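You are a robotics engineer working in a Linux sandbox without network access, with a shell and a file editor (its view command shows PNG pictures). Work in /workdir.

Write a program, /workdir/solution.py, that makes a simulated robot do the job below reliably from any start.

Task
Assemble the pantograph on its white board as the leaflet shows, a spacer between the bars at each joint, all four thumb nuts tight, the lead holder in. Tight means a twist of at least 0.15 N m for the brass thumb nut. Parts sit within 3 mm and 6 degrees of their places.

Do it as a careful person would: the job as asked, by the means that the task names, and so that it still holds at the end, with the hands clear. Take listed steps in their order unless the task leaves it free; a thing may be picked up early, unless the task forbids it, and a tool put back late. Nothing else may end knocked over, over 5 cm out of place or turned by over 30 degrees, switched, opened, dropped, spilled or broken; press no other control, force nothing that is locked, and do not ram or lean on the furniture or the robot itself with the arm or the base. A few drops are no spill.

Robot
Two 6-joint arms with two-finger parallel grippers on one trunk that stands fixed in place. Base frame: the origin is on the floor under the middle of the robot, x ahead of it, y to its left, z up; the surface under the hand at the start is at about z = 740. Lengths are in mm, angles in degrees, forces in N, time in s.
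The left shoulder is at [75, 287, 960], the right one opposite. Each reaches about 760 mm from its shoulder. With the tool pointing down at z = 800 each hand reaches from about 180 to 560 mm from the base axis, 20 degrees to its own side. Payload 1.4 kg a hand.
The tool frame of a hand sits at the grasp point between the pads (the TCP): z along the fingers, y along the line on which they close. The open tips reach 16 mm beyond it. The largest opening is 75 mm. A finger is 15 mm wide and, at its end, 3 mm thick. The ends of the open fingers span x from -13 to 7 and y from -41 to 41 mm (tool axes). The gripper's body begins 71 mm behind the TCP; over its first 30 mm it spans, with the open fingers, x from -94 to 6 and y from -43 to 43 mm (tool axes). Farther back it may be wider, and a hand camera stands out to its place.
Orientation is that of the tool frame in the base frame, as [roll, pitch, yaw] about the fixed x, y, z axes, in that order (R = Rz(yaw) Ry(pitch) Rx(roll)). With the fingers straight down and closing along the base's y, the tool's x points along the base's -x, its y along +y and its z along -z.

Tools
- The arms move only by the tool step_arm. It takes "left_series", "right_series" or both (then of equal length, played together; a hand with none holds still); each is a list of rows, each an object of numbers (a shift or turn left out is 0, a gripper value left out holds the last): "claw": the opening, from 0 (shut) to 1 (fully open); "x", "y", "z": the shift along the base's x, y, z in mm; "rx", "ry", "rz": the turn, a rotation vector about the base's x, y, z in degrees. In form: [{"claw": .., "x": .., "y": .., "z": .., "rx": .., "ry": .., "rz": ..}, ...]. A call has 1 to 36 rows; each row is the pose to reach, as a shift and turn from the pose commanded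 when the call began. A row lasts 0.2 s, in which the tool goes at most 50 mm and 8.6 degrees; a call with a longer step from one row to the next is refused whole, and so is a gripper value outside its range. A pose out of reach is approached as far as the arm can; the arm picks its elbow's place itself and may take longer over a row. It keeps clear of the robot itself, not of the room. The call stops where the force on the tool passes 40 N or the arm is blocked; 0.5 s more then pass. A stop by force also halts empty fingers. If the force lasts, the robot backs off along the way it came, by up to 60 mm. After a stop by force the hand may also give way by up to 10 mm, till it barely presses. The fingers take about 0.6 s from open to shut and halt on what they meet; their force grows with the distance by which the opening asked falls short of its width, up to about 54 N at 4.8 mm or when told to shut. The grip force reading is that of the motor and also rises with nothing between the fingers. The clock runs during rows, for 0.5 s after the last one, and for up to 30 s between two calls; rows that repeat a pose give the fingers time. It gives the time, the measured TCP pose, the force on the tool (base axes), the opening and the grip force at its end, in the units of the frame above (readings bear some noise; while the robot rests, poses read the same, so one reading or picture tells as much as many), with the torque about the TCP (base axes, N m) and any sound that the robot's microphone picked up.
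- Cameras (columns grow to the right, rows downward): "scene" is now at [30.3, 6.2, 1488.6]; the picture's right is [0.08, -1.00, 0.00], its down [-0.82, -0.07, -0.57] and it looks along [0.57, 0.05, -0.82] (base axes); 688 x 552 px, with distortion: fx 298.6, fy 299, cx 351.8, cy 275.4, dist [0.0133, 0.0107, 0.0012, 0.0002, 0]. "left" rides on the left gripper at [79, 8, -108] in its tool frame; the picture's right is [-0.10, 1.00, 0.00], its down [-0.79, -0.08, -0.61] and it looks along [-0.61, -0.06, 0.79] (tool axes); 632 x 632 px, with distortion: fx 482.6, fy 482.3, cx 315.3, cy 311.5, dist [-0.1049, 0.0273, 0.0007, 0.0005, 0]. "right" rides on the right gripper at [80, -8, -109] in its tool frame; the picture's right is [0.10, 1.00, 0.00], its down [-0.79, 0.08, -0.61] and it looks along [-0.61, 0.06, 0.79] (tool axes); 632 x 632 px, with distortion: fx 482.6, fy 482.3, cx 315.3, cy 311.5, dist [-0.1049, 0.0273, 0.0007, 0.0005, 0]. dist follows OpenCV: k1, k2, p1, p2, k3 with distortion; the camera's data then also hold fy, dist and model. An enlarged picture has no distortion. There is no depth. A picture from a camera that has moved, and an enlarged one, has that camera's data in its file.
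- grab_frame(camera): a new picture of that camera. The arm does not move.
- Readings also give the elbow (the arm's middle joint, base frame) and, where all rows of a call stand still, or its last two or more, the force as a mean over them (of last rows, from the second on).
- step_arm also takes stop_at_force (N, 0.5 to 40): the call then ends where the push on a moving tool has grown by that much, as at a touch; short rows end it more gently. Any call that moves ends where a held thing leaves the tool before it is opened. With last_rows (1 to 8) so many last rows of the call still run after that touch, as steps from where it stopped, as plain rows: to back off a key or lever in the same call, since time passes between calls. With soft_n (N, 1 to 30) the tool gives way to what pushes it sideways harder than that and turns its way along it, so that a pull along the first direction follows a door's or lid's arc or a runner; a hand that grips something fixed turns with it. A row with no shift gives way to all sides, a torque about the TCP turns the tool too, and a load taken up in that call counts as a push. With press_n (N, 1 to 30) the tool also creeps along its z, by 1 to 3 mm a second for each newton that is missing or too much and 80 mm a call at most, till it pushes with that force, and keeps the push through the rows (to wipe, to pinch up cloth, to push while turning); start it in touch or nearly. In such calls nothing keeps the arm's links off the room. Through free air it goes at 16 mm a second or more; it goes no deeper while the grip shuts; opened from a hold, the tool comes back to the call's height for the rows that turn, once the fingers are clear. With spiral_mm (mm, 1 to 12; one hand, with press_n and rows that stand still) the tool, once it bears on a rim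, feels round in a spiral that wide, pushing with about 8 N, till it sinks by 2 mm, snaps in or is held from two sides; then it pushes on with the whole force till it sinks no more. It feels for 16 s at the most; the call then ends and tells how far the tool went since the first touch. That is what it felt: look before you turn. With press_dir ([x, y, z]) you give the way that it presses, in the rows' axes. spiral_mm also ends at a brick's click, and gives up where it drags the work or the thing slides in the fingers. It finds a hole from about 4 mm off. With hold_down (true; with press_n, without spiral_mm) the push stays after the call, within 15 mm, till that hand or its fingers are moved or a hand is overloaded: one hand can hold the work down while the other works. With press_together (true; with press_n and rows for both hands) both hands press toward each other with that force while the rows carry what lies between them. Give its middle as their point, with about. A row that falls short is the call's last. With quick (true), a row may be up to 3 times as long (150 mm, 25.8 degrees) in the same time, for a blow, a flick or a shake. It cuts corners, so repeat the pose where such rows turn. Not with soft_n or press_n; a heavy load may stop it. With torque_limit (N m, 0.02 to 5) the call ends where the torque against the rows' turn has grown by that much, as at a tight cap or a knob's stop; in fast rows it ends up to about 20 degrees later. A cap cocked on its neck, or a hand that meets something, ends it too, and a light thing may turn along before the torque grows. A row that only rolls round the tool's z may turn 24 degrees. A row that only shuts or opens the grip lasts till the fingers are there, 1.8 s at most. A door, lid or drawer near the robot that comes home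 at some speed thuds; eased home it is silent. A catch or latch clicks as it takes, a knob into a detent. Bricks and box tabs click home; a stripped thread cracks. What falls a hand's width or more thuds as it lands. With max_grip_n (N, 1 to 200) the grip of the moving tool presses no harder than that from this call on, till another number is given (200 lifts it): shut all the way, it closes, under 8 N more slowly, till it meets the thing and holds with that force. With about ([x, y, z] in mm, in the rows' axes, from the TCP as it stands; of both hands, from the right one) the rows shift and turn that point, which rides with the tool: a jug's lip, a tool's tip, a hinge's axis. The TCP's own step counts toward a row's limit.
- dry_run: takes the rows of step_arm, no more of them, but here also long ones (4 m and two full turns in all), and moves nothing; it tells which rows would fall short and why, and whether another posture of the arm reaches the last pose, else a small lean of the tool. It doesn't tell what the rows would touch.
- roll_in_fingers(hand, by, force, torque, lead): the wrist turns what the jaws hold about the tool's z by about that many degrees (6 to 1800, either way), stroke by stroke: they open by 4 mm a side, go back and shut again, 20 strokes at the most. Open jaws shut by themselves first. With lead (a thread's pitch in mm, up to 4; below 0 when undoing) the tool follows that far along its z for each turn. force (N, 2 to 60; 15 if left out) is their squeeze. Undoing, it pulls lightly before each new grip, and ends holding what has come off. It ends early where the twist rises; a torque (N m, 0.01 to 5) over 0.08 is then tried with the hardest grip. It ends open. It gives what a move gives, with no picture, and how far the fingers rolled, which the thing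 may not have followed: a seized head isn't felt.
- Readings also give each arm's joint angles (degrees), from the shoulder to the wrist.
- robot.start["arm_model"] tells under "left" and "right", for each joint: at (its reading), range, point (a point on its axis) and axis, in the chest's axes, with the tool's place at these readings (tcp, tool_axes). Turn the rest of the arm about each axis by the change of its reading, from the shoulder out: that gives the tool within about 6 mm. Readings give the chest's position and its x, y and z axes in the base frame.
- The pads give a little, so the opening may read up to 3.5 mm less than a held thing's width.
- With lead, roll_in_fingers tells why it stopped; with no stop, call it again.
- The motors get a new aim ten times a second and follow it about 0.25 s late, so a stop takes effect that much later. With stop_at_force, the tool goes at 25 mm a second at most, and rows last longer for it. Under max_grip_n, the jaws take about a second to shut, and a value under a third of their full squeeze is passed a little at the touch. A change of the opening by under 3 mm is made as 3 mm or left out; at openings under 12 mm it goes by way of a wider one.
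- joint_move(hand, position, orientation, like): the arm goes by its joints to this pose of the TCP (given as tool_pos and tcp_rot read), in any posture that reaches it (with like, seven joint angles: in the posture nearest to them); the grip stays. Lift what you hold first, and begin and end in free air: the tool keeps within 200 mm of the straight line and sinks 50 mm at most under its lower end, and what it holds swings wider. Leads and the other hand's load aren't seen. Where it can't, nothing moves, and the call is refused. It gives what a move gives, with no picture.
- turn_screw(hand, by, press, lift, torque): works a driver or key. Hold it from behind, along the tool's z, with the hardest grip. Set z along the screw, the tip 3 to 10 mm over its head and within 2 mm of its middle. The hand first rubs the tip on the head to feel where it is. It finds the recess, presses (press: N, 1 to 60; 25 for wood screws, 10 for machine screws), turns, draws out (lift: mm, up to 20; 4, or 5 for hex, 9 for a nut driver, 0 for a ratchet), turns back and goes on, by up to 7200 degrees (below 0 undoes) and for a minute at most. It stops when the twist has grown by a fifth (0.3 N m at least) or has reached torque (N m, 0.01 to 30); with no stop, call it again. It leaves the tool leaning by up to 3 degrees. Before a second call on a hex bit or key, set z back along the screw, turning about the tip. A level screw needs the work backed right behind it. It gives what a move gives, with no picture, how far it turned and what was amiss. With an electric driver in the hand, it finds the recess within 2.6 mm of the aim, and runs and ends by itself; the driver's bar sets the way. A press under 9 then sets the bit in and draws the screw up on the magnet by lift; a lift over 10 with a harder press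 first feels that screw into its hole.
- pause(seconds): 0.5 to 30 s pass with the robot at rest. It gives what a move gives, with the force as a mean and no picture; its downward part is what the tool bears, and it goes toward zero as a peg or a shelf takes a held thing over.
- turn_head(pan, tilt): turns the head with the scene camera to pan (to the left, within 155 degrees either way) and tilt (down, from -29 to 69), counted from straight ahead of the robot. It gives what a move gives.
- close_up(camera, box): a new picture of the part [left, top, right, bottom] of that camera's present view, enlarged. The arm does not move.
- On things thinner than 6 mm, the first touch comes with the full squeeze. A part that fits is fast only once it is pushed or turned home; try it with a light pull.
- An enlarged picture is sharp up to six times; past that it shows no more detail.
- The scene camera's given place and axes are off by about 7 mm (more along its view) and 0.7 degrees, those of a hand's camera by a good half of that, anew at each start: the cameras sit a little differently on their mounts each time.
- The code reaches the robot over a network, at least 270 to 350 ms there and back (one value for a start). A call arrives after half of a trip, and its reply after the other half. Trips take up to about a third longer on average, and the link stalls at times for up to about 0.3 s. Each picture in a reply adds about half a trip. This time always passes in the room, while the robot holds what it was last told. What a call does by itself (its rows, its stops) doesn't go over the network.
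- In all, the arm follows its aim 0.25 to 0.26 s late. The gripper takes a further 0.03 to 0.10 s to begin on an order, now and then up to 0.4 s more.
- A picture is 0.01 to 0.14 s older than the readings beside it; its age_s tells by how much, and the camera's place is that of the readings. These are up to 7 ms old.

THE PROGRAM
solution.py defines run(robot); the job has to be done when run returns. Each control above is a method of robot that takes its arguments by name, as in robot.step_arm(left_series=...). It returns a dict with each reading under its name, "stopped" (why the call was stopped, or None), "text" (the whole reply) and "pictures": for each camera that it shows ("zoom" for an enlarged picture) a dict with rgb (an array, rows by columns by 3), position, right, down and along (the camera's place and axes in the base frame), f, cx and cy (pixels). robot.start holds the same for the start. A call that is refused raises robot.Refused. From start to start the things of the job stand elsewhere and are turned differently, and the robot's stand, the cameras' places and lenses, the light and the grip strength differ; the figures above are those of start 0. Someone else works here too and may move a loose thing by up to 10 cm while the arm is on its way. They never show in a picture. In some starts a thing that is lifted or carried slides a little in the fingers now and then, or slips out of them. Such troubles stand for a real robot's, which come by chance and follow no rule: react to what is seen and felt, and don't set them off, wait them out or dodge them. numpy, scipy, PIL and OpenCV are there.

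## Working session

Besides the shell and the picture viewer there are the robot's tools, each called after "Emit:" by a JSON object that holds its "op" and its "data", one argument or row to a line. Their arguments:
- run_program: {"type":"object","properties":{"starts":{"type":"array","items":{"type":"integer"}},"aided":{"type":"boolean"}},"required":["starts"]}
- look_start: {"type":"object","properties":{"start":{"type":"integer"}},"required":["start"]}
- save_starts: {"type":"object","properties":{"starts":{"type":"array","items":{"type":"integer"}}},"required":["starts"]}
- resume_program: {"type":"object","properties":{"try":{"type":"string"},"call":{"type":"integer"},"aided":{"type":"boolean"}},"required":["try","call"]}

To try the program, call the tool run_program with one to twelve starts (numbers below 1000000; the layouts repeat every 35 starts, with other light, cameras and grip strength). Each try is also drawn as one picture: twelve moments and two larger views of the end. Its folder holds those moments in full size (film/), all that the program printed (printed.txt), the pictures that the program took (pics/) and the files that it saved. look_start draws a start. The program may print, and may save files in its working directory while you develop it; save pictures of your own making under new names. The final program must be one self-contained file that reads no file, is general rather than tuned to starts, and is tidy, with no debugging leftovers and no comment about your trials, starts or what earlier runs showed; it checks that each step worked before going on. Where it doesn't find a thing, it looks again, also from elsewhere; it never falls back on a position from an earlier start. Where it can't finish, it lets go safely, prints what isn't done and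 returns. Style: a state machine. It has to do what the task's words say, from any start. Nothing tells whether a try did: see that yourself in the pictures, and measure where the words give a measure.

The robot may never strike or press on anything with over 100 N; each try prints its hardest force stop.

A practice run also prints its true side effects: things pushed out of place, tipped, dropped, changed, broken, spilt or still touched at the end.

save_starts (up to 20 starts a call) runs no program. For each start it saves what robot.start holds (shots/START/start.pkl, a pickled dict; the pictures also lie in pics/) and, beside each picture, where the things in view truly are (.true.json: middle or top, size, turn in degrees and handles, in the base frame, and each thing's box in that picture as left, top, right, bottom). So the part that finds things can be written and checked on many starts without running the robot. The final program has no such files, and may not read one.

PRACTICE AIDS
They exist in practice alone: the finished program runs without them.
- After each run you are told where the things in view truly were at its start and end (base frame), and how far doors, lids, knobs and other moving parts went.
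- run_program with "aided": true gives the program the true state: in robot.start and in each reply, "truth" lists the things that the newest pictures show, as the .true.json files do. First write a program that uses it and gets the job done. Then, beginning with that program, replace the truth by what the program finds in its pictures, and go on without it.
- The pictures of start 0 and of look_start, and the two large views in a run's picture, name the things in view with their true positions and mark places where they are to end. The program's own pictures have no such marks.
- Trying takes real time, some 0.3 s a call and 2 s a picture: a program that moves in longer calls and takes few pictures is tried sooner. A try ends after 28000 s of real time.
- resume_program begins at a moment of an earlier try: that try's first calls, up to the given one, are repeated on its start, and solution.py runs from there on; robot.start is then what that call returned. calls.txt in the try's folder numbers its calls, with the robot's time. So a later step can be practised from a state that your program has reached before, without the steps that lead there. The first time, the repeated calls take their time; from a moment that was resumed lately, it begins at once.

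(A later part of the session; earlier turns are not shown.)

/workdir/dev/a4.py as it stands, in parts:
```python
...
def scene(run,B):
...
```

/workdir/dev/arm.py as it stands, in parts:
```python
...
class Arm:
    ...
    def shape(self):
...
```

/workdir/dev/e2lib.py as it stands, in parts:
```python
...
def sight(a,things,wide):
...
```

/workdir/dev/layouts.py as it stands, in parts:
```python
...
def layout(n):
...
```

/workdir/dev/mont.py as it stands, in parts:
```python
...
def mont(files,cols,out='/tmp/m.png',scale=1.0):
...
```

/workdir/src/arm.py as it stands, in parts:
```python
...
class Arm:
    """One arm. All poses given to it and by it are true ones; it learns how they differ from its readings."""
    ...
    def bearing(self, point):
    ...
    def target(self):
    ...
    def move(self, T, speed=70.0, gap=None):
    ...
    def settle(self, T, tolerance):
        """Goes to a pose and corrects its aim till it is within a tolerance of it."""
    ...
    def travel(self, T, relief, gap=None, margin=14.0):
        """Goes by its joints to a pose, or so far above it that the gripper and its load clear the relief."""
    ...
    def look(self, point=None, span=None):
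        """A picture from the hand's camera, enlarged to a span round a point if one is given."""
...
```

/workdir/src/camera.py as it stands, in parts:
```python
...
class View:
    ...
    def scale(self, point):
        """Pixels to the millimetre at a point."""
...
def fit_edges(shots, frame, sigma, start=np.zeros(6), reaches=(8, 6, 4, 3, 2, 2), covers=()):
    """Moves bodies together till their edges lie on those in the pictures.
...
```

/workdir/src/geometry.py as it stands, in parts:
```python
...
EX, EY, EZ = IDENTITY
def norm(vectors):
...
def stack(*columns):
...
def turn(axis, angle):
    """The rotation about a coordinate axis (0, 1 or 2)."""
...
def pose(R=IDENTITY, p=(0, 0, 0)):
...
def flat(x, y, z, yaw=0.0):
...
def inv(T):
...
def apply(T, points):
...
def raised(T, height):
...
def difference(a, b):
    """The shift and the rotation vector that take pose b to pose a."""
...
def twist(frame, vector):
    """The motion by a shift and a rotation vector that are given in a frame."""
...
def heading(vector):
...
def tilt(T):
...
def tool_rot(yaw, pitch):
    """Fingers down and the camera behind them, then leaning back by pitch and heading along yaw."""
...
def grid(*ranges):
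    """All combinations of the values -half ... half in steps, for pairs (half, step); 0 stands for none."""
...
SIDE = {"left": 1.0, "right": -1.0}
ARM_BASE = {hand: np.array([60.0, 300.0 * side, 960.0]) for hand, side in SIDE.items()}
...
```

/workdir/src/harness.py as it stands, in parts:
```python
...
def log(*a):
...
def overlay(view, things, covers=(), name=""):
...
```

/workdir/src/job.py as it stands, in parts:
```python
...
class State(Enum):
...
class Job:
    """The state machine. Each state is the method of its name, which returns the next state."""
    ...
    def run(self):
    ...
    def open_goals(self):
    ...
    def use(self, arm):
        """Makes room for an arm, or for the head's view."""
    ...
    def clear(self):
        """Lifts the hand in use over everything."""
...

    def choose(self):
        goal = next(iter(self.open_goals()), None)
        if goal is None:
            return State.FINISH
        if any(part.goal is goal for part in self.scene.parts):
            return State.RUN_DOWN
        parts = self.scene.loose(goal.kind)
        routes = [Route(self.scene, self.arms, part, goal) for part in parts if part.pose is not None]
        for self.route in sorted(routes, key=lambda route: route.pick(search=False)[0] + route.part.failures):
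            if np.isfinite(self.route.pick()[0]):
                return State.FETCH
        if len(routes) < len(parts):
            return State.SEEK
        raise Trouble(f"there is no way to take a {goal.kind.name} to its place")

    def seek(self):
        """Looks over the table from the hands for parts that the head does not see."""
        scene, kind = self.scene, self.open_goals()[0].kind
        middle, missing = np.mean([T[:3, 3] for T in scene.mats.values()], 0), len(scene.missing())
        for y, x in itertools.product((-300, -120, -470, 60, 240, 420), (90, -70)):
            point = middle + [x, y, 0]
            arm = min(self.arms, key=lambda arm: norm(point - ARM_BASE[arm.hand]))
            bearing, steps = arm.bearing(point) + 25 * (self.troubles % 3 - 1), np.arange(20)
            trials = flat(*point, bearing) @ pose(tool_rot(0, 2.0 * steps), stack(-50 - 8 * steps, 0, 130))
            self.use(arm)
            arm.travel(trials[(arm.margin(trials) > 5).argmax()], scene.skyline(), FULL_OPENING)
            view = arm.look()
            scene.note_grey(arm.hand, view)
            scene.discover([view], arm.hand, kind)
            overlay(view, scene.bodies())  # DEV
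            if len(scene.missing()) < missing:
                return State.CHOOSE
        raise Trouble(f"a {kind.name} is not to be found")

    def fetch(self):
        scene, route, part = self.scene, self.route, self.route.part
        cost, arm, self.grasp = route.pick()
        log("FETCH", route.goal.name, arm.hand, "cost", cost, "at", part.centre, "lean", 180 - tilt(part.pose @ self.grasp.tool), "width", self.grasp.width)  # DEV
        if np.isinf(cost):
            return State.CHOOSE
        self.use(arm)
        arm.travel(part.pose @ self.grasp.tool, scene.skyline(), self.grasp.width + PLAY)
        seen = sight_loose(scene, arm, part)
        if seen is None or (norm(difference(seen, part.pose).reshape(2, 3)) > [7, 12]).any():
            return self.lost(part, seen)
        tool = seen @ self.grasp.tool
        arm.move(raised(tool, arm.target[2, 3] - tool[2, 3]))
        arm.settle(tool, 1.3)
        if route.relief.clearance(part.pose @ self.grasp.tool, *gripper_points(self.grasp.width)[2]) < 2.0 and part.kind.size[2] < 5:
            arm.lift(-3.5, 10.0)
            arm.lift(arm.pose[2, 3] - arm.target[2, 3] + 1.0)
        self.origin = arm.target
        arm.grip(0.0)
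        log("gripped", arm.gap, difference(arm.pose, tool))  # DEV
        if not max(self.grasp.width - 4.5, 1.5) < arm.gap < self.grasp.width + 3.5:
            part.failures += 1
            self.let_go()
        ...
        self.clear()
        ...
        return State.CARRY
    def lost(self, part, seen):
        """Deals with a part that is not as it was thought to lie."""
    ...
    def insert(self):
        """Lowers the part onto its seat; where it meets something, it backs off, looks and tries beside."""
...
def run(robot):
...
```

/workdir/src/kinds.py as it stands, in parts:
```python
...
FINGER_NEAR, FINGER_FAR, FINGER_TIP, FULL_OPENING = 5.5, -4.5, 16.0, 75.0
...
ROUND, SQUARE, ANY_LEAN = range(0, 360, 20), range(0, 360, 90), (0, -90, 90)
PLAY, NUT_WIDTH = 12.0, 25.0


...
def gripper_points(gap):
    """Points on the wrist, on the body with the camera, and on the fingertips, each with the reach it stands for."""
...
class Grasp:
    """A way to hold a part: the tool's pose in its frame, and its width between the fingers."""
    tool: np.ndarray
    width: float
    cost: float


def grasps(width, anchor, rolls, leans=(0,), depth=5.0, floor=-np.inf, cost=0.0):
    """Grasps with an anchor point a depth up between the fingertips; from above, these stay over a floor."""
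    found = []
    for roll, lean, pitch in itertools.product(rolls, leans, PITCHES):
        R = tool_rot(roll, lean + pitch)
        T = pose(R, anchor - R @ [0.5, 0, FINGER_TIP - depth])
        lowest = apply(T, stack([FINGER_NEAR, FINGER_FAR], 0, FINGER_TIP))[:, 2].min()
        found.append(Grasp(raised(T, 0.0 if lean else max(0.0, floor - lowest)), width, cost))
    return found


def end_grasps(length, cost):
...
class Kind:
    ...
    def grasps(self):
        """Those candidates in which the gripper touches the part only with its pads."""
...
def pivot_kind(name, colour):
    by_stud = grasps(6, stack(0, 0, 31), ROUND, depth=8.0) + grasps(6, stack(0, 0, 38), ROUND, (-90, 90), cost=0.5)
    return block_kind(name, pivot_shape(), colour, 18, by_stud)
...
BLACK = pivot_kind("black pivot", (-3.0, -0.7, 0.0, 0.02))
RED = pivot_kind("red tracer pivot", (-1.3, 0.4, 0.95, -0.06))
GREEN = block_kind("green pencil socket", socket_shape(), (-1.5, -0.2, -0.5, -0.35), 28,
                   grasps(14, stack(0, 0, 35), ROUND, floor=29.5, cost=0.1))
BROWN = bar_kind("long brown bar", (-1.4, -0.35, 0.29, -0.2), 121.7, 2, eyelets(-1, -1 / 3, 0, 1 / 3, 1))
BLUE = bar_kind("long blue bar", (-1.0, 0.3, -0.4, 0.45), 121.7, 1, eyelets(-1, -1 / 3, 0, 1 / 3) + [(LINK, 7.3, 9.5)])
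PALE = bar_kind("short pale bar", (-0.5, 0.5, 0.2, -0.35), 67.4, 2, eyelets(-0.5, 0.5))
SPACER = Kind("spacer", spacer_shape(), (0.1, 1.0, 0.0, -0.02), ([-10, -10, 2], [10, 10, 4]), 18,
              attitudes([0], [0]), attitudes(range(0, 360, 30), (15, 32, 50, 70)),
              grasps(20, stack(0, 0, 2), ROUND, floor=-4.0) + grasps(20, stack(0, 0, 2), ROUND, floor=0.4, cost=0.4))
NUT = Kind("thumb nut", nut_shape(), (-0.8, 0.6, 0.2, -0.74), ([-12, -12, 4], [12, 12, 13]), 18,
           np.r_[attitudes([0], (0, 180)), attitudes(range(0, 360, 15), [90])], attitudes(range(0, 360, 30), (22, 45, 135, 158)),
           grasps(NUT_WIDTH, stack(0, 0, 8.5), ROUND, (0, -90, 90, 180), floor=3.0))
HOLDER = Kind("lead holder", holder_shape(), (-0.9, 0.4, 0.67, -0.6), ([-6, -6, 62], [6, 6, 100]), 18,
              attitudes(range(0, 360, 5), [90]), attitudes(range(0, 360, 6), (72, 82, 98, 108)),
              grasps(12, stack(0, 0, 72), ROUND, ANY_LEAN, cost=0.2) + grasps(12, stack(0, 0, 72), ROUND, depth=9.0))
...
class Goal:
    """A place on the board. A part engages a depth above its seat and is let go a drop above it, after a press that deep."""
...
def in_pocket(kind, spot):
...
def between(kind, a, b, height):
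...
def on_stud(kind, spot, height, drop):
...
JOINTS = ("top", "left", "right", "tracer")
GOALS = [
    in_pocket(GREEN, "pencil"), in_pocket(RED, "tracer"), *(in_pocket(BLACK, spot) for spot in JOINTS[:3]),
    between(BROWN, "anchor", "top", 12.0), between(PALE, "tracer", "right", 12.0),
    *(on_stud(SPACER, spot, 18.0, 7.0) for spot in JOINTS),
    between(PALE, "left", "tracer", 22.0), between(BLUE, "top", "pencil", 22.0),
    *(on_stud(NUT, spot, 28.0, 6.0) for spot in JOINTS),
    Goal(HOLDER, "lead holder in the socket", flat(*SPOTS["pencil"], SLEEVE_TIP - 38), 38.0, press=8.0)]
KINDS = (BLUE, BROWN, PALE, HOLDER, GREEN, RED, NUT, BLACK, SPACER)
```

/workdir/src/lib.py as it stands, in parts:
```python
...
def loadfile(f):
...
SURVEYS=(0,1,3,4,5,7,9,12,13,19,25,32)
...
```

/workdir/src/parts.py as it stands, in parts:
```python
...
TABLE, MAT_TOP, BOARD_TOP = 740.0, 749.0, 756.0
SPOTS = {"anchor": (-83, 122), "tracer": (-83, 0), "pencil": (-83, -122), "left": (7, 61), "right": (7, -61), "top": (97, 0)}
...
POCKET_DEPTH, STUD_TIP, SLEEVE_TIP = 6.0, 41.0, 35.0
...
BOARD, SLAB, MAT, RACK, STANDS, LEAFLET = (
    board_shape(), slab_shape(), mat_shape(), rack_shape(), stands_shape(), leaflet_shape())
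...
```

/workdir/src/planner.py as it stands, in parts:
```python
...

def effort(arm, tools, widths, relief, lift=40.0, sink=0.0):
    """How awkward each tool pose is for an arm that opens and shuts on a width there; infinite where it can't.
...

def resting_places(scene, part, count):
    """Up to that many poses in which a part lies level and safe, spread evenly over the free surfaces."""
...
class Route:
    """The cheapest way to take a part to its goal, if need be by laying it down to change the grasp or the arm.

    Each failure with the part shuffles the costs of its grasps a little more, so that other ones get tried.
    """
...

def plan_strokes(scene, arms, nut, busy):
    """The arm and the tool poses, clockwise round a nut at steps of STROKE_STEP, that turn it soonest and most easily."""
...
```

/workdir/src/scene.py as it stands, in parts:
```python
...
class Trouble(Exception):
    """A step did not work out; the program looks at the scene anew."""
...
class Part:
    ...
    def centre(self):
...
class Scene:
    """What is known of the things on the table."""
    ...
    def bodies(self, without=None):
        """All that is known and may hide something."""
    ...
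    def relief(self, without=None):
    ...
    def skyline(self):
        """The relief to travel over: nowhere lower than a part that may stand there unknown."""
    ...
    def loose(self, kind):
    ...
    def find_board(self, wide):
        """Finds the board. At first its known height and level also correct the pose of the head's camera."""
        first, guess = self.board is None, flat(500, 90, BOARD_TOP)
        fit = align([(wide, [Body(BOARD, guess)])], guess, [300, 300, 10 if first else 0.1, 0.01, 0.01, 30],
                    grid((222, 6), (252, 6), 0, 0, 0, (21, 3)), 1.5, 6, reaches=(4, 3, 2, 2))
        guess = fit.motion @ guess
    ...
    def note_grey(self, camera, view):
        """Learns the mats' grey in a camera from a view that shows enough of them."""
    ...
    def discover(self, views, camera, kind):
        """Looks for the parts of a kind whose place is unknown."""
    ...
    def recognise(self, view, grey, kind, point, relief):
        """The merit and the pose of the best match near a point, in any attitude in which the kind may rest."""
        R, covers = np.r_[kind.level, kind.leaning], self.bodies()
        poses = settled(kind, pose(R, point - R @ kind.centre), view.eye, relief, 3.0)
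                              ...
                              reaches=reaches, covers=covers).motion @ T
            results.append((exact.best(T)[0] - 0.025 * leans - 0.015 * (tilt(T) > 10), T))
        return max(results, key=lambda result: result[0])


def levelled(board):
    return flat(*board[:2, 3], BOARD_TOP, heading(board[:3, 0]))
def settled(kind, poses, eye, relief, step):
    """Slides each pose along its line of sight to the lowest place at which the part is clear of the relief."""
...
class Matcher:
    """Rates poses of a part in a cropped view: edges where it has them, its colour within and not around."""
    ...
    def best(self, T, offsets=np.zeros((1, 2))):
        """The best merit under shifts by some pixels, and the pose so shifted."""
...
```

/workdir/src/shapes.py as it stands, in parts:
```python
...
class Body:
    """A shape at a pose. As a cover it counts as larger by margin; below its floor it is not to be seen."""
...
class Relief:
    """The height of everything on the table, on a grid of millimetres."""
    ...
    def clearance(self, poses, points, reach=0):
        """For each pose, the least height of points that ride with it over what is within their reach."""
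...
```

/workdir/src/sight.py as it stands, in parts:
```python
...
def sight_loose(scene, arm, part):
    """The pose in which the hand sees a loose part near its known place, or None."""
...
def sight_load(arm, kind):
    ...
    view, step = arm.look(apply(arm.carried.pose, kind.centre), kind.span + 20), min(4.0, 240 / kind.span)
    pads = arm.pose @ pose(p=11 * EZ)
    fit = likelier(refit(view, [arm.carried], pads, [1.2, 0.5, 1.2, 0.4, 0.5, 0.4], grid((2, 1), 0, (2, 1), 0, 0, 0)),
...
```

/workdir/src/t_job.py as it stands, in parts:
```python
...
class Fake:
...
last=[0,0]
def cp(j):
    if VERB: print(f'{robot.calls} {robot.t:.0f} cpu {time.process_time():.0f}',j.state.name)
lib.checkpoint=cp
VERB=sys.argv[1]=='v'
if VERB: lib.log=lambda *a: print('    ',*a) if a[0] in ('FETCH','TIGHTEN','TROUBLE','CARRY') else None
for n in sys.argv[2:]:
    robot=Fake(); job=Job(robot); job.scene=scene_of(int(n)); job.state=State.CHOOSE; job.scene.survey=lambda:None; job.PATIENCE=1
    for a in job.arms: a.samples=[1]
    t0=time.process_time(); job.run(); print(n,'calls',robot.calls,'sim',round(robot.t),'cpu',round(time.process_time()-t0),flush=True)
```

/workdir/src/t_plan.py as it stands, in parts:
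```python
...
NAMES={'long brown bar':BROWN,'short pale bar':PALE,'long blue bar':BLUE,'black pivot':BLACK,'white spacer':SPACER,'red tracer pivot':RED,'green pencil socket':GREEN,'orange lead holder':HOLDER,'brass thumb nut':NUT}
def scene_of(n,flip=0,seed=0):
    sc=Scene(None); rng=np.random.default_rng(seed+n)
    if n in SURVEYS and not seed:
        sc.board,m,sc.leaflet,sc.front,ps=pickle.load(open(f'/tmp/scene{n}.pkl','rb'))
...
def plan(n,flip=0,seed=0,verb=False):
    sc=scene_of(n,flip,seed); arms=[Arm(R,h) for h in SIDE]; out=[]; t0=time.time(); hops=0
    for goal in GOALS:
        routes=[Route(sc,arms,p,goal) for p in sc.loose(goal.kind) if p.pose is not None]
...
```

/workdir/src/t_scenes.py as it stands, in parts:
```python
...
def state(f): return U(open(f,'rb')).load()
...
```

View /tmp/m.png

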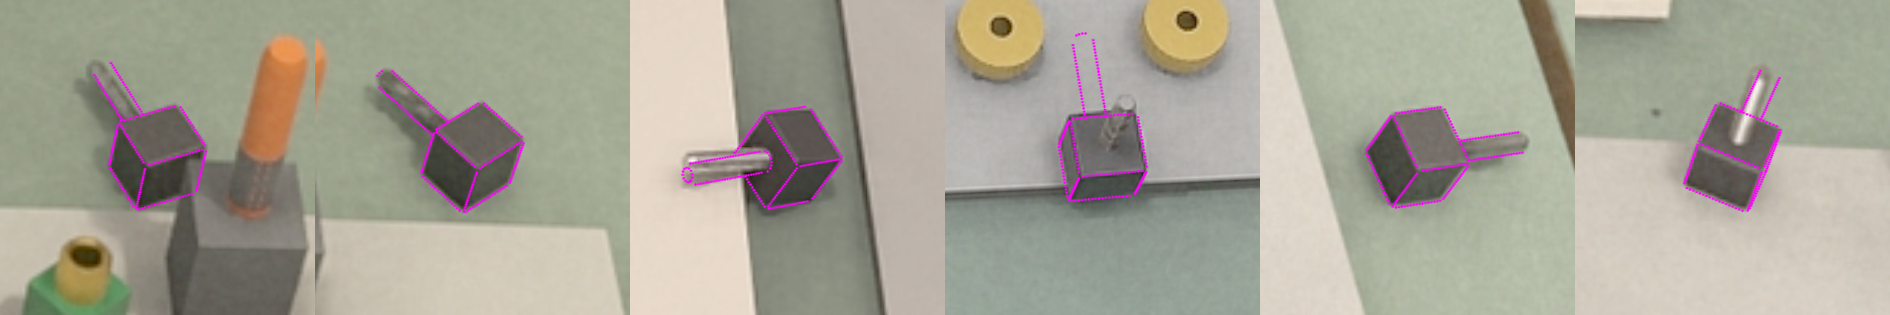

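```bash
cd /workdir; python3 - <<'EOF'
p='src/scene.py'; s=open(p).read()
s=s.replace('''            results.append((exact.best(T)[0] - 0.025 * leans - 0.015 * (tilt(T) > 10), T))
        return max(results, key=lambda result: result[0])''','''            results.append((exact.best(T)[0] - 0.025 * leans, T))
        return max(results, key=lambda result: result[0] - 0.075 * (tilt(result[1]) > 10))''')
open(p,'w').write(s)
p='src/t_plan.py'; s=open(p).read()
s=s.replace("if n in SURVEYS and not seed:","if os.path.exists(f'/tmp/scene{n}.pkl') and not seed:").replace("    for goal in GOALS:","    for goal in GOALS[:int(os.environ.get('N',99))]:")
open(p,'w').write(s)
import re,collections
L=[l.split() for l in open('runs/021_start31/log.txt') if '==' in l]
t=collections.defaultdict(lambda:[0,0,0,0])
for a,b in zip(L,L[1:]):
    r=t[a[3]]; r[0]+=1; r[1]+=int(b[5])-int(a[5]); r[2]+=int(b[7])-int(a[7]); r[3]+=int(b[1][:-2])-int(a[1][:-2])
for k,v in t.items(): print(k,'n,real,cpu,sim',v)
EOF
(N=5 timeout 500 python3 src/t_plan.py n 14 27 18 25 13 9 6 21 > /tmp/a.txt &  N=5 timeout 500 python3 src/t_plan.py n 15 16 20 8 11 17 34 0 > /tmp/b.txt; wait); cat /tmp/a.txt /tmp/b.txt
```

```text
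SURVEY n,real,cpu,sim [34, 1177, 485, 261]
CALIBRATE n,real,cpu,sim [1, 174, 29, 146]
CHOOSE n,real,cpu,sim [57, 81, 79, 0]
FETCH n,real,cpu,sim [50, 1122, 50, 1209]
INSERT n,real,cpu,sim [36, 1519, 75, 833]
CHECK n,real,cpu,sim [36, 212, 33, 52]
RECOVER n,real,cpu,sim [34, 5, 0, 4]
SEEK n,real,cpu,sim [2, 43, 7, 46]
TIGHTEN n,real,cpu,sim [5, 1344, 6, 450]
14 t26 hops5 gre:1R28>28 red:1R20>20 bla:2R48>48 bla:8R40>40L48>42 bla:FAIL(pick)
27 t8 hops5 gre:0R10>10 red:1R35>35 bla:2R48>48 bla:9R40>40L48>42 bla:FAIL(pick)
18 t82 hops6 gre:0R10>10 red:0R20>20 bla:2R48>48 bla:1R35>35 bla:13R40>40R48>42
25 t58 hops6 gre:1R36>35 red:10R10>10L48>42L0>0 bla:2R44>44 bla:2R44>44 bla:FAIL(pick)
13 t5 hops5 gre:1R20>20 red:1R40>40 bla:1L40>40 bla:8R10>10L48>42 bla:FAIL(pick)
9 t59 hops7 gre:0R21>20 red:0R10>10 bla:2R44>44 bla:8R28>28L48>42 bla:11R54>23R48>42
6 t91 hops7 gre:0R0>0 red:0R10>10 bla:1R40>40 bla:2R40>40 bla:11R35>35L44>46L10>10
21 t2 hops4 gre:0R0>0 red:0R20>20 bla:2R40>40 bla:1R35>35 bla:FAIL(pick)
15 t5 hops5 gre:0R0>0 red:1R28>28 bla:1R35>35 bla:1R35>35 bla:4R41>32
16 t3 hops5 gre:0R10>10 red:1R28>28 bla:1R40>40 bla:1R35>35 bla:1R29>40
20 t96 hops7 gre:0R0>0 red:0R10>10 bla:1L35>35 bla:1R28>28 bla:11R7>12L48>42R10>10
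8 t89 hops7 gre:0R10>10 red:0R10>10 bla:1R40>40 bla:2R40>40 bla:10R10>10L44>46L0>0
11 t10 hops6 gre:0R20>20 red:FAIL(pick) bla:2L44>44 bla:5R35>35L20>20 bla:7L48>42L28>28
17 t86 hops8 gre:1R12>12 red:7R40>50R28>28 bla:1L28>28 bla:3R48>48 bla:10R0>0L44>46L0>0
34 t11 hops7 gre:1R35>35 red:1R28>28 bla:2R44>44 bla:8R10>10L48>42 bla:9R35>35R44>46
0 t43 hops8 gre:1R36>35 red:1R35>35 bla:13R40>40L10>10L42>48 bla:7R48>48L20>20 bla:1R35>35
```

```bash
cd /workdir; cat > src/t_hard.py <<'EOF'
from t_plan import *
arms=[Arm(R,h) for h in SIDE]
def twisted(tools,a):
    pads=apply(tools,np.array([0.5,0,11.])); return pose(p=pads)@pose(turn(2,a))@pose(p=-pads)@tools
ims=[]
for n,kind,at in ((25,BLACK,(694,-98)),(27,BLACK,(690,-175)),(27,BLACK,(685,-121)),(14,BLACK,(686,-165)),(13,BLACK,(667,-5)),(21,BLACK,(648,-254)),(11,RED,(678,-197)),(18,BLACK,(682,-164))):
    sc=scene_of(n); p=min([p for p in sc.loose(kind) if p.pose is not None],key=lambda p:norm(p.centre[:2]-at))
    h=sc.relief().levels[0]; c=(p.centre[:2]-Relief.LOW).astype(int); h=h[c[0]-200:c[0]+80,c[1]-140:c[1]+140]
    im=cv2.applyColorMap(np.clip((h-738)*4,0,255).astype(np.uint8),cv2.COLORMAP_JET)[::-1,::-1,::-1].copy(); cv2.putText(im,str(n),(5,30),0,1,(255,255,255),2); ims.append(im)
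    if kind is BLACK:
        for q in sc.parts[:2]: q.pose=sc.board@GOALS[sc.parts.index(q)].seat
        for q in sc.loose(BLACK):
            if q is not p and tilt(q.pose)<5: q.pose=None
    tools=p.pose@np.array([g.tool for g in kind.grasps]); w=np.array([g.width for g in kind.grasps])
    print(n,p.centre.round(),'hd',round(heading(p.pose[:3,2])),'bearing',round(arms[1].bearing(p.centre)),'r',round(norm((p.centre-ARM_BASE['right'])[:2])))
    for label in ('all','noholder'):
        if label=='noholder': sc.loose(HOLDER)[0].pose=None
        rel=sc.relief(p); out=[]
        for sink in (0,2.5,4):
            for a in (0,12,-12,24,-24):
                e=np.array([effort(arm,twisted(tools,a),w,rel,sink=sink) for arm in arms]); i,k=np.unravel_index(e.argmin(),e.shape)
                out.append('-' if np.isinf(e.min()) else f'{e.min():.0f}w{w[k]:.0f}r{abs(tools[k][2,1])*10:.0f}n{np.isfinite(e).sum()}')
            out.append('|')
        print('   ',label,*out,flush=True)
mont(ims,4,scale=1.5)
EOF
python3 src/t_hard.py
```

```text
25 [ 695. -106.  750.] hd 79 bearing 17 r 664
    all - 4w47r0n1 - 3w47r0n2 - | 6w6r6n1 4w47r0n5 3w6r3n2 1w47r0n8 2w6r3n2 | 6w6r6n2 4w47r0n8 3w6r3n3 1w47r0n12 2w6r3n3 |
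    noholder - 4w47r0n1 - 3w47r0n2 - | 6w6r6n1 4w47r0n5 3w6r3n2 1w47r0n8 2w6r3n2 | 6w6r6n2 4w47r0n8 3w6r3n3 1w47r0n12 2w6r3n3 |
27 [ 679. -156.  750.] hd -8 bearing 13 r 636
    all 1w20r0n5 1w6r0n2 1w20r0n3 - 2w20r0n1 | 1w20r0n5 1w6r0n2 1w20r0n3 2w6r3n2 2w20r0n4 | 1w20r0n5 1w6r0n2 1w20r0n3 2w6r3n2 2w20r0n4 |
    noholder 1w20r0n5 1w6r0n3 1w20r0n3 1w20r0n4 2w20r0n1 | 1w20r0n5 1w6r0n5 1w20r0n3 1w20r0n7 2w20r0n4 | 1w20r0n5 1w6r0n5 1w20r0n3 1w20r0n7 2w20r0n4 |
27 [676. -97. 750.] hd -24 bearing 18 r 649
    all - - - 2w20r0n3 2w47r0n1 | - 3w20r0n2 - 1w20r0n3 2w47r0n1 | - 3w20r0n2 - 1w20r0n3 2w47r0n1 |
    noholder - - - 2w20r0n3 1w47r0n2 | - 3w20r0n2 - 1w20r0n3 1w47r0n2 | - 3w20r0n2 - 1w20r0n3 1w47r0n2 |
14 [ 668. -176.  750.] hd 21 bearing 12 r 621
    all - - - - - | 3w6r3n1 - - 7w6r6n1 - | 3w6r3n3 6w6r6n2 7w6r6n1 6w6r6n2 6w6r6n1 |
    noholder 1w6r0n3 1w6r0n3 1w20r0n4 - 1w6r0n3 | 1w6r0n6 1w6r0n5 1w20r0n8 3w6r3n2 1w6r0n5 | 1w6r0n9 1w6r0n8 1w20r0n11 3w6r3n4 1w6r0n7 |
13 [673. -23. 753.] hd 108 bearing 24 r 673
    all - - - - - | - - - - - | 5w6r6n4 5w6r6n5 5w6r6n5 5w6r6n7 3w6r3n8 |
    noholder - - - - - | - - - - - | 5w6r6n4 5w6r6n5 5w6r6n5 5w6r6n7 3w6r3n8 |
21 [ 643. -236.  750.] hd -10 bearing 6 r 587
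    all - - - 0w6r0n1 1w47r0n2 | 2w6r3n3 2w6r3n3 3w6r3n2 0w6r0n4 1w47r0n4 | 2w6r3n8 2w6r3n9 3w6r3n6 0w6r0n6 1w47r0n6 |
    noholder 0w20r0n7 0w20r0n7 1w20r0n7 0w20r0n6 1w20r0n8 | 0w20r0n13 0w20r0n13 1w20r0n13 0w20r0n13 1w20r0n14 | 0w20r0n18 0w20r0n19 1w20r0n17 0w20r0n18 1w20r0n18 |
11 [ 669. -188.  758.] hd -135 bearing 10 r 619
    all - - - 2w6r0n1 1w6r0n2 | - - - 2w6r0n1 1w6r0n2 | - - - 2w6r0n1 1w6r0n2 |
    noholder 1w6r0n6 1w6r0n6 1w6r0n6 1w6r0n5 1w6r0n8 | 1w6r0n6 1w6r0n6 1w6r0n6 1w6r0n5 1w6r0n8 | 1w6r0n6 1w6r0n6 1w6r0n6 1w6r0n5 1w6r0n8 |
18 [ 669. -155.  750.] hd -46 bearing 13 r 626
    all 3w47r0n2 - 1w47r0n3 - 1w47r0n4 | 1w47r0n2 - 1w47r0n3 - 1w47r0n4 | 1w47r0n2 - 1w47r0n3 2w20r0n2 1w47r0n4 |
    noholder 2w47r0n3 - 1w47r0n3 - 1w47r0n4 | 1w47r0n3 - 1w47r0n3 - 1w47r0n4 | 1w47r0n3 - 1w47r0n3 2w20r0n2 1w47r0n4 |
```

View /tmp/m.png

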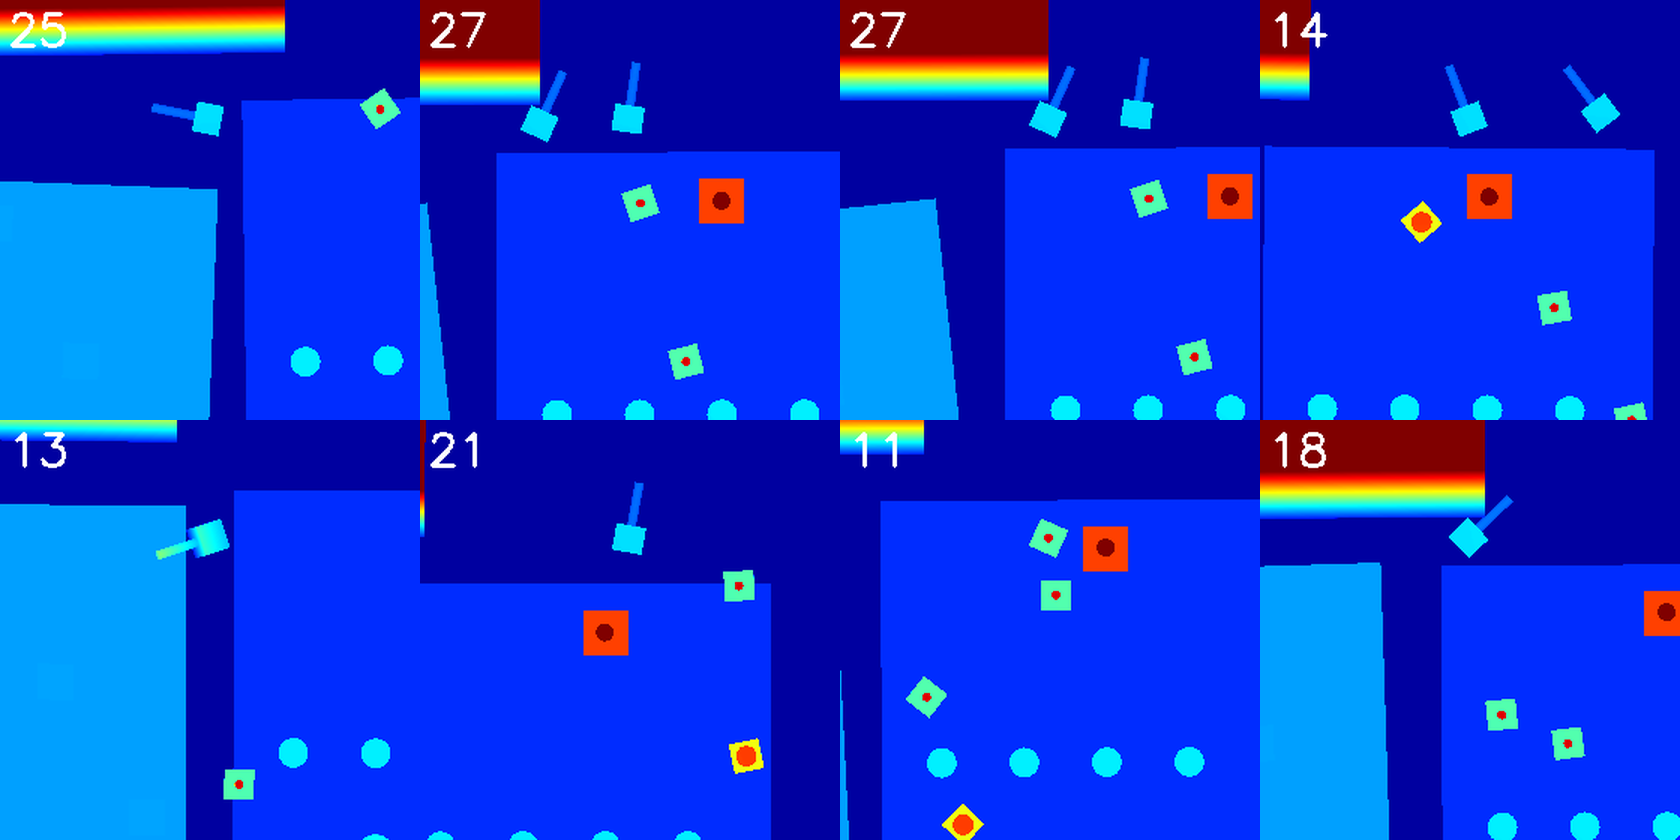

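```bash
cd /workdir; python3 - <<'EOF'
p='src/kinds.py'; s=open(p).read()
s=s.replace('''    """A way to hold a part: the tool's pose in its frame, and its width between the fingers."""
    tool: np.ndarray
    width: float
    cost: float
''','''    """A way to hold a part: the tool's pose in its frame, and its width between the fingers.

    The fingers may come askew by an angle about the vertical; the part then turns as they shut.
    """
    tool: np.ndarray
    width: float
    cost: float
    skew: float = 0.0

    def at(self, T):
        """The tool's pose to take a part that lies at a pose."""
        return skewed(T @ self.tool, self.skew)


def skewed(tools, angle):
    return twist(pose(p=apply(tools, PADS)), stack(0, 0, 0, 0, 0, angle)) @ tools
''')
s=s.replace("PLAY, NUT_WIDTH = 12.0, 25.0\n","PLAY, NUT_WIDTH, PADS = 12.0, 25.0, 11 * EZ\n")
old=s[s.index("GOALS = ["):s.index("KINDS = (")]
new='''STEPS = (
    [in_pocket(GREEN, "pencil"), in_pocket(RED, "tracer"), *(in_pocket(BLACK, spot) for spot in JOINTS[:3])],
    [between(BROWN, "anchor", "top", 12.0), between(PALE, "tracer", "right", 12.0)],
    [on_stud(SPACER, spot, 18.0, 7.0) for spot in JOINTS],
    [between(PALE, "left", "tracer", 22.0), between(BLUE, "top", "pencil", 22.0)],
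    [on_stud(NUT, spot, 28.0, 6.0) for spot in JOINTS],
    [Goal(HOLDER, "lead holder in the socket", flat(*SPOTS["pencil"], SLEEVE_TIP - 38), 38.0, press=8.0)])
GOALS = sum(STEPS, [])
'''
s=s.replace(old,new)
s=s.replace("grasps(6, stack(0, 0, 38), ROUND, (-90, 90), cost=0.5)","grasps(6, stack(0, 0, 40), ROUND, (-90, 90), cost=0.5)")
open(p,'w').write(s)

p='src/sight.py'; s=open(p).read()
s=s.replace("pose(p=11 * EZ)","pose(p=PADS)")
open(p,'w').write(s)

p='src/planner.py'; s=open(p).read()
old=s[s.index("def effort("):s.index("def resting_places")]
new='''def effort(arm, tools, widths, relief, lift=40.0, slack=0.0):
    """How awkward each tool pose is for an arm that opens and shuts on a width there; infinite where it can't.

    The arm has to reach the pose and a lift above it. The fingertips may lie a slack too deep,
    and the other margins shrink with it.
    """
    lean, roll = 180 - tilt(tools), np.abs(tools[..., 2, 1])
    cost, widths = 0.7 * (lean / 45) ** 2 + (roll / 0.3) ** 2, np.broadcast_to(widths, lean.shape)
    able = (lean < 58) & (roll < 0.62 + 0.06 * slack) & (norm(tools[..., :3, 3] - ARM_BASE[arm.hand]) < 750)
    for height in (0.0, lift):
        margin = arm.margin(raised(tools[able], height))
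        cost[able] += (0.5 if height else 3.0) * np.exp(-margin.clip(0) / 7)
        able[able] = margin > (0 if height else 3) - slack / 2
    for width in np.unique(widths[able]):
        wrist, body, tips = gripper_points(width + PLAY)
        both = np.r_[tips[0], gripper_points(width)[2][0]]
        for (points, reach), least, give in (((both, 1), 0.0, slack), (body, 2.5, slack / 3), (wrist, 5.0, slack / 3)):
            chosen = able & (widths == width)
            room = relief.clearance(tools[chosen], points, reach) - least
            cost[chosen] += 1.5 * np.exp(-room.clip(-1) / 3) if least else -0.8 * room.clip(-slack, 0)
            able[chosen] = room > -give
        chosen = able & (widths == width)
        cost[chosen] += 1.5 * (relief.clearance(tools[chosen], both, 4) < -slack)
    return np.where(able, cost, np.inf)


'''
s=s.replace(old,new)
old=s[s.index("    Each failure with the part shuffles"):s.index("def plan_strokes")]
new='''    A daring route may begin with the fingers askew or against what the part lies on. Each failure
    with the part shuffles the costs of its grasps a little more, so that other ones get tried.
    """

    RELAY, GOOD = 4.0, 10.0

    def __init__(self, scene, arms, part, goal, daring):
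        self.scene, self.arms, self.part, self.goal = scene, arms, part, goal
        self.skews, self.slack = ((0, 8, -8, 16, -16, 24, -24), 3.0) if daring else ((0,), 0.0)
        self.relief, self.grasps = scene.relief(part), part.kind.grasps
        self.places, self.onward, self.searches = np.zeros((0, 4, 4)), np.zeros(0), [250, 1000, 3000]
        whims = np.random.default_rng(part.failures).uniform(0, 0.4 * min(part.failures, 4), (len(arms), len(self.grasps)))
        self.extra = whims + [grasp.cost / 2 for grasp in self.grasps]
        self.holding = 1.5 * self.efforts(self.seats()).min(0)

    def seats(self):
        """The poses in which the part may be let go at its goal."""
        turns = self.part.kind.turns
        return self.scene.board @ self.goal.seat @ flat(0, 0, self.goal.drop, np.arange(turns) * 360 / turns)

    def efforts(self, poses, skew=0.0, slack=0.0):
        """The effort by pose of the part, arm and grasp."""
        tools, widths = np.array([grasp.tool for grasp in self.grasps]), [grasp.width for grasp in self.grasps]
        table = []
        for chunk in np.array_split(poses, len(poses) // 40 + 1):
            placed = skewed(chunk[:, None] @ tools, skew) if skew else chunk[:, None] @ tools
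            table.append(np.stack([effort(arm, placed, widths, self.relief, slack=slack) for arm in self.arms], 1))
        return np.concatenate(table) + self.extra + (skew / 16) ** 2

    def widen(self):
        """Takes more resting places into account."""
        self.places = resting_places(self.scene, self.part, self.searches.pop(0))
        table = self.efforts(self.places)
        for _ in range(3):
            self.onward = self.RELAY + (table + self.holding).min((1, 2))
            self.holding = np.minimum(self.holding, (table + self.onward[:, None, None]).min(0, initial=np.inf))

    def pick(self, search=True):
        """The cost of the way from where the part lies, and the arm and the grasp to begin it with."""
        here = np.concatenate([self.efforts(self.part.pose[None], skew, self.slack) for skew in self.skews])
        while search and self.searches and np.isfinite(here).any():
            if (here + self.holding).min() < here.min() + self.GOOD + (0, 99, 5, 0)[len(self.searches)]:
                break
            self.widen()
        k, a, g = np.unravel_index((here + self.holding).argmin(), here.shape)
        return here[k, a, g] + self.holding[a, g], self.arms[a], replace(self.grasps[g], skew=self.skews[k])

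    def allows(self, arm, tool, width):
        """Whether a grasp is still fair once the part's pose is known better."""
        return np.isfinite(effort(arm, tool[None], width, self.relief, slack=self.slack + 2.0)[0])

    def place(self, arm, width):
        """The pose to take the part to as the arm holds it, and whether that is its goal."""
        while True:
            seats, tool = self.seats(), inv(arm.load.pose)
            costs = np.r_[1.5 * effort(arm, seats @ tool, width, self.relief, slack=1.5),
                          effort(arm, self.places @ tool, width, self.relief, slack=3.0) + self.onward]
            if np.isfinite(costs).any():
                return np.r_[seats, self.places][costs.argmin()], costs.argmin() < len(seats)
            if not self.searches:
                raise Trouble("there is no place for the part as it is held")
            self.widen()


'''
s=s.replace(old,new)
open(p,'w').write(s)

p='src/scene.py'; s=open(p).read()
s=s.replace('''        first, guess = self.board is None, flat(500, 90, BOARD_TOP)
''','''        first = self.board is None
        guess, reach = (flat(500, 90, BOARD_TOP), 234) if first else (self.board, 120)
''').replace("grid((222, 6), (252, 6), 0, 0, 0, (21, 3))","grid((reach, 6), (reach, 6), 0, 0, 0, (21, 3))")
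open(p,'w').write(s)

p='src/job.py'; s=open(p).read()
old=s[s.index("    def choose(self):"):s.index("        if route.relief.clearance(")]
new='''    def choose(self):
        """Picks a part for the leaflet's present step, putting off those that are hard to get at."""
        scene, goals = self.scene, self.open_goals()
        if not goals:
            return State.FINISH
        if any(part.goal in goals for part in scene.parts):
            return State.RUN_DOWN
        step = next(step for step in STEPS if goals[0] in step)
        for daring, goal in itertools.product((False, True), [goal for goal in step if goal in goals]):
            routes = [Route(scene, self.arms, part, goal, daring) for part in scene.loose(goal.kind) if part.pose is not None]
            for self.route in sorted(routes, key=lambda route: route.pick(search=False)[0] + route.part.failures):
                if np.isfinite(self.route.pick()[0]):
                    return State.FETCH
        return State.SEEK

    def seek(self):
        """Looks from the hands at parts that seem out of reach, and over the table for those that the head does not see."""
        scene, kind = self.scene, self.open_goals()[0].kind
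        middle, missing = np.mean([T[:3, 3] for T in scene.mats.values()], 0), len(scene.missing())
        for part in scene.loose(kind):
            if part.pose is not None:
                view, part.pose = self.look_at(part.centre), None
                scene.discover([view], self.arm.hand, kind)
        for y, x in itertools.product((-300, -120, -470, 60, 240, 420), (90, -70)):
            if len(scene.missing()) >= missing and any(part.kind is kind for part in scene.missing()):
                scene.discover([self.look_at(middle + [x, y, 0])], self.arm.hand, kind)
        if len(scene.missing()) >= missing:
            raise Trouble(f"no {kind.name} is to be found that can be taken to its place")
        return State.CHOOSE

    def look_at(self, point):
        """A picture of a point from the nearer hand, from a side that changes with each trouble."""
        arm, steps = min(self.arms, key=lambda arm: norm(point - ARM_BASE[arm.hand])), np.arange(20)
        bearing = arm.bearing(point) + 25 * ((self.troubles + 1) % 3 - 1)
        trials = flat(*point, bearing) @ pose(tool_rot(0, 2.0 * steps), stack(-50 - 8 * steps, 0, 130))
        self.use(arm)
        arm.travel(trials[(arm.margin(trials) > 5).argmax()], self.scene.skyline(), FULL_OPENING)
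        view = arm.look()
        self.scene.note_grey(arm.hand, view)
        overlay(view, self.scene.bodies())  # DEV
        return view

    def fetch(self):
        scene, route, part = self.scene, self.route, self.route.part
        cost, arm, self.grasp = route.pick()
        log("FETCH", route.goal.name, arm.hand, "cost", cost, "at", part.centre, "lean", 180 - tilt(self.grasp.at(part.pose)), "width", self.grasp.width, "skew", self.grasp.skew, "slack", route.slack, "roll", self.grasp.at(part.pose)[2, 1])  # DEV
        if np.isinf(cost):
            return State.CHOOSE
        self.use(arm)
        arm.travel(self.grasp.at(part.pose), scene.skyline(), self.grasp.width + PLAY)
        seen = sight_loose(scene, arm, part)
        if seen is None or (norm(difference(seen, part.pose).reshape(2, 3)) > [7, 12]).any():
            return self.lost(part, seen)
        tool = self.grasp.at(seen)
        if not route.allows(arm, raised(tool, part.centre[2] - apply(seen, part.kind.centre)[2]), self.grasp.width):
            return self.lost(part, seen)
        arm.move(raised(tool, arm.target[2, 3] - tool[2, 3]))
        arm.settle(tool, 1.3)
'''
s=s.replace(old,new)
s=s.replace("route.relief.clearance(part.pose @ self.grasp.tool,","route.relief.clearance(self.grasp.at(part.pose),")
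open(p,'w').write(s)
EOF
cat > src/t_plan.py.new <<'EOF'
EOF
rm src/t_plan.py.new
python3 - <<'EOF'
p='/workdir/src/t_job.py'; s=open(p).read()
old=s[s.index("def cp(j):"):]
new='''out=[]
def cp(j):
    if VERB: print(f'{robot.calls} {robot.t:.0f} cpu {time.process_time():.0f}',j.state.name)
    if j.state in (State.SEEK,State.RECOVER) or len(GOALS)-len(j.open_goals())>=int(os.environ.get('N',99)):
        out.append('FAIL' if j.state in (State.SEEK,State.RECOVER) else ''); raise StopIteration
lib.checkpoint=cp
VERB=sys.argv[1]=='v'
def lg(*a):
    if VERB and a[0] in ('FETCH','TIGHTEN','TROUBLE','CARRY'): print('    ',*a)
    if a[0]=='FETCH': out.append(f"{a[1].split()[0][:3]}{a[4]:.0f}{a[2][0].upper()}{a[8]:.0f}w{a[10]:.0f}"+(f"!s{a[12]}r{abs(a[16])*10:.0f}" if a[14] else ''))
    if a[0]=='CARRY': out[-1]+=f">{a[4]:.0f}"+('' if a[1] else '+')
    if a[0]=='TIGHTEN': out[-1]+=f"/{a[2][0]}{4*a[3]-4}p{a[4]:.0f}"
lib.log=lg
for n in sys.argv[2:]:
    robot=Fake(); job=Job(robot); job.scene=scene_of(int(n),flip=sys.argv[1]=='f'); job.state=State.CHOOSE; job.scene.survey=lambda:None; out.clear()
    for a in job.arms: a.samples=[1]
    t0=time.process_time()
    try: job.run()
    except StopIteration: pass
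    print(n,'sim',round(robot.t),'cpu',round(time.process_time()-t0),*out,flush=True)
'''
s=s.replace(old,new); open(p,'w').write(s)
EOF
(N=5 timeout 560 python3 src/t_job.py n 14 27 18 25 > /tmp/a.txt 2>&1 &  N=5 timeout 560 python3 src/t_job.py n 13 9 21 11 6 > /tmp/b.txt 2>&1; wait); cat /tmp/a.txt /tmp/b.txt
```

```text
14 sim 189 cpu 37 gre1R28w14>28 red1R20w6>20 bla2R48w6>48 bla13R40w20>40+ bla7L0w20>0+ bla3L44w6>46 FAIL
27 sim 260 cpu 10 gre0R10w20>10 red1R35w6>35 bla2R48w6>48 bla9R40w20>40+ bla3L48w6>42 bla15R44w20!s24r0>44+ bla6L48w6!s0r0>42+ bla0L10w6!s0r0>10 
18 sim 177 cpu 7 gre0R10w20>10 red0R20w6>20 bla2R48w6>48 bla1R35w6>35 bla13R40w47>40+ bla4R48w6>42 
25 sim 237 cpu 9 gre1R36w14>35 red11R0w20>0+ red6R44w6>46+ red0R20w6>20 bla2R44w6>44 bla2R44w6>44 bla15R48w47!s8r0>48+ bla6R48w6!s0r0>42 
13 sim 243 cpu 9 gre1R20w14>20 red1R40w6>40 bla1L40w6>40 bla8R10w20>10+ bla4L48w6>42 bla14L39w6!s-8r6>50+ bla1L28w6!s0r0>28 
9 sim 225 cpu 6 gre0R21w20>20 red0R10w6>10 bla2R44w6>44 bla8R28w20>28+ bla3L48w6>42 bla12R54w6>23+ bla4R40w6>50 
21 sim 213 cpu 5 gre0R0w20>0 red0R20w6>20 bla2R40w6>40 bla1R35w6>35 bla13R35w6!s16r0>35+ bla6L48w6!s0r0>42+ bla0L10w6!s0r0>10 
11 sim 250 cpu 6 gre0R20w14>20 bla2L44w6>44 bla5R35w6>35+ bla0L20w6>20 red2R48w6>48 bla7L35w6>55+ bla1L28w6>28 
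6 sim 217 cpu 4 gre0R0w20>0 red0R10w6>10 bla1R40w6>40 bla2R40w6>40 bla11R35w20>35+ bla6L48w6>42+ bla0L10w6>10 
```

```bash
cd /workdir; python3 - <<'EOF'
p='src/planner.py'; s=open(p).read()
s=s.replace("self.GOOD + (0, 99, 5, 0)[len(self.searches)]","self.GOOD * (4 - len(self.searches))")
s=s.replace("        table = self.efforts(self.places)\n","        table = self.efforts(self.places, slack=self.slack)\n")
open(p,'w').write(s)
p='src/scene.py'; s=open(p).read()
old=s[s.index("        R, covers = np.r_[kind.level, kind.leaning], self.bodies()"):s.index("def levelled(board)")]
new='''        covers, results = self.bodies(), []
        middle = apply(settled(kind, pose(kind.level[:1], point - kind.level[0] @ kind.centre), view.eye, relief, 3.0)[0], kind.centre)
        rough, exact = (Matcher(view, grey, kind, middle, scale, covers) for scale in (1.3, np.clip(view.scale(point), 1.8, 3.5)))
        for R, sigma, doubt in ((kind.level, [6, 6, 0.5, 0.5, 0.5, 8], 0.0), (kind.leaning, [6, 6, 1, 8, 8, 8], 0.025)):
            if len(R) == 0 or any(merit > 0.82 for merit, _ in results):
                break
            poses = settled(kind, pose(R, point - R @ kind.centre), view.eye, relief, 3.0)
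            for _, T in sorted((rough.best(T, grid((12, 1.5), (12, 1.5))) for T in poses), key=lambda trial: -trial[0])[:4]:
                for reaches in ((5, 4, 3), (3, 2, 2)):
                    T = settled(kind, T[None], view.eye, relief, 0.5)[0]
                    T = fit_edges([(exact.view, [Body(kind.shape, T)])], pose(p=apply(T, kind.centre)), sigma,
                                  reaches=reaches, covers=covers).motion @ T
                results.append((exact.best(T)[0] - doubt, T))
        return max(results, key=lambda result: result[0] - 0.075 * (tilt(result[1]) > 10))


'''
s=s.replace(old,new)
open(p,'w').write(s)
EOF
cat > src/t_survey.py <<'EOF'
import sys; sys.path.insert(0,'/workdir/src')
import lib
from lib import *
from t_plan import NAMES
class Fake:
    def __init__(s,d):
        s.p=[loadfile(f) for f in sorted(glob.glob(d+'/pics/*.png')) if 'scene' in f or 'zoom' in f]
        k=max(i for i,p in enumerate(s.p[:4]) if 'dist' in p and p['f']<400); s.p=s.p[k:k+5]; s.k=0
        if '008_' in d: s.p=[s.p[i] for i in (0,1,2,3,1)]
    def grab_frame(s,camera): s.k=0; return {'pictures':{'scene':s.p[0]}}
    def close_up(s,camera,box): s.k+=1; return {'pictures':{'zoom':s.p[s.k]}}
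def survey(d):
    sc=Scene(Fake(d)); sc.survey(); return sc
if __name__=='__main__':
  for d in sorted(sum((glob.glob('/workdir/runs/'+a) for a in sys.argv[1:]),[])):
    n=int(d.split('start')[1])%35; t=time.process_time(); sc=survey(d); t=time.process_time()-t
    pickle.dump((sc.board,[sc.mats[RACK],sc.mats[STANDS]],sc.leaflet,sc.front,[p.pose for p in sc.parts]),open(f'/tmp/scene{n}.pkl','wb'))
    L=layout(n); b=[t for t in L if t['name']=='pantograph board'][0]; toT=flat(*b['centre'][:2],BOARD_TOP,b['yaw']+90)@inv(sc.board); out=[]
    for th in L:
        k=NAMES.get(th['name'])
        if k is None: continue
        s=k.shape.skin; c=(s.min(0)+s.max(0))/2
        ps=[p for p in sc.parts if p.kind is k and p.pose is not None]
        if not ps: continue
        p=min(ps,key=lambda p:norm(apply(toT@p.pose,c)-th['centre'])); e=apply(toT@p.pose,c)-th['centre']
        if norm(e)>5 or abs(th['tilt']-tilt(p.pose))>4: out.append(f"{th['name'][:5]}{np.round(e)} tilt {th['tilt']}/{tilt(p.pose):.0f}")
    print(n,f'cpu {t:.0f}','missing',[p.kind.name for p in sc.missing()],*out,flush=True)
EOF
(timeout 560 python3 src/t_survey.py 024_start5[12] 024_start69 008_start{9,19,32} > /tmp/a.txt 2>&1 &  (N=5 timeout 200 python3 src/t_job.py n 14;  timeout 400 python3 src/t_survey.py 008_start{5,12,13} 024_start49) > /tmp/b.txt 2>&1; wait); cat /tmp/a.txt /tmp/b.txt
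```

```text
19 cpu 76 missing []
32 cpu 46 missing []
9 cpu 74 missing []
16 cpu 87 missing [] black[-7.  3.  8.] tilt 67/69
17 cpu 83 missing [] black[ 11.   2. -13.] tilt 0/90
34 cpu 131 missing []
14 sim 286 cpu 32 gre1R28w14>28 red1R20w6>20 bla2R48w6>48 bla13R40w20>40+ bla7L0w20>0+ bla3L44w6>46 bla16R44w6!s0r3>44+ bla6L48w6!s0r0>42+ bla0L10w6!s0r0>10 
12 cpu 65 missing [] black[-1.  0.  2.] tilt 63/59
13 cpu 55 missing []
5 cpu 97 missing []
14 cpu 102 missing []
```

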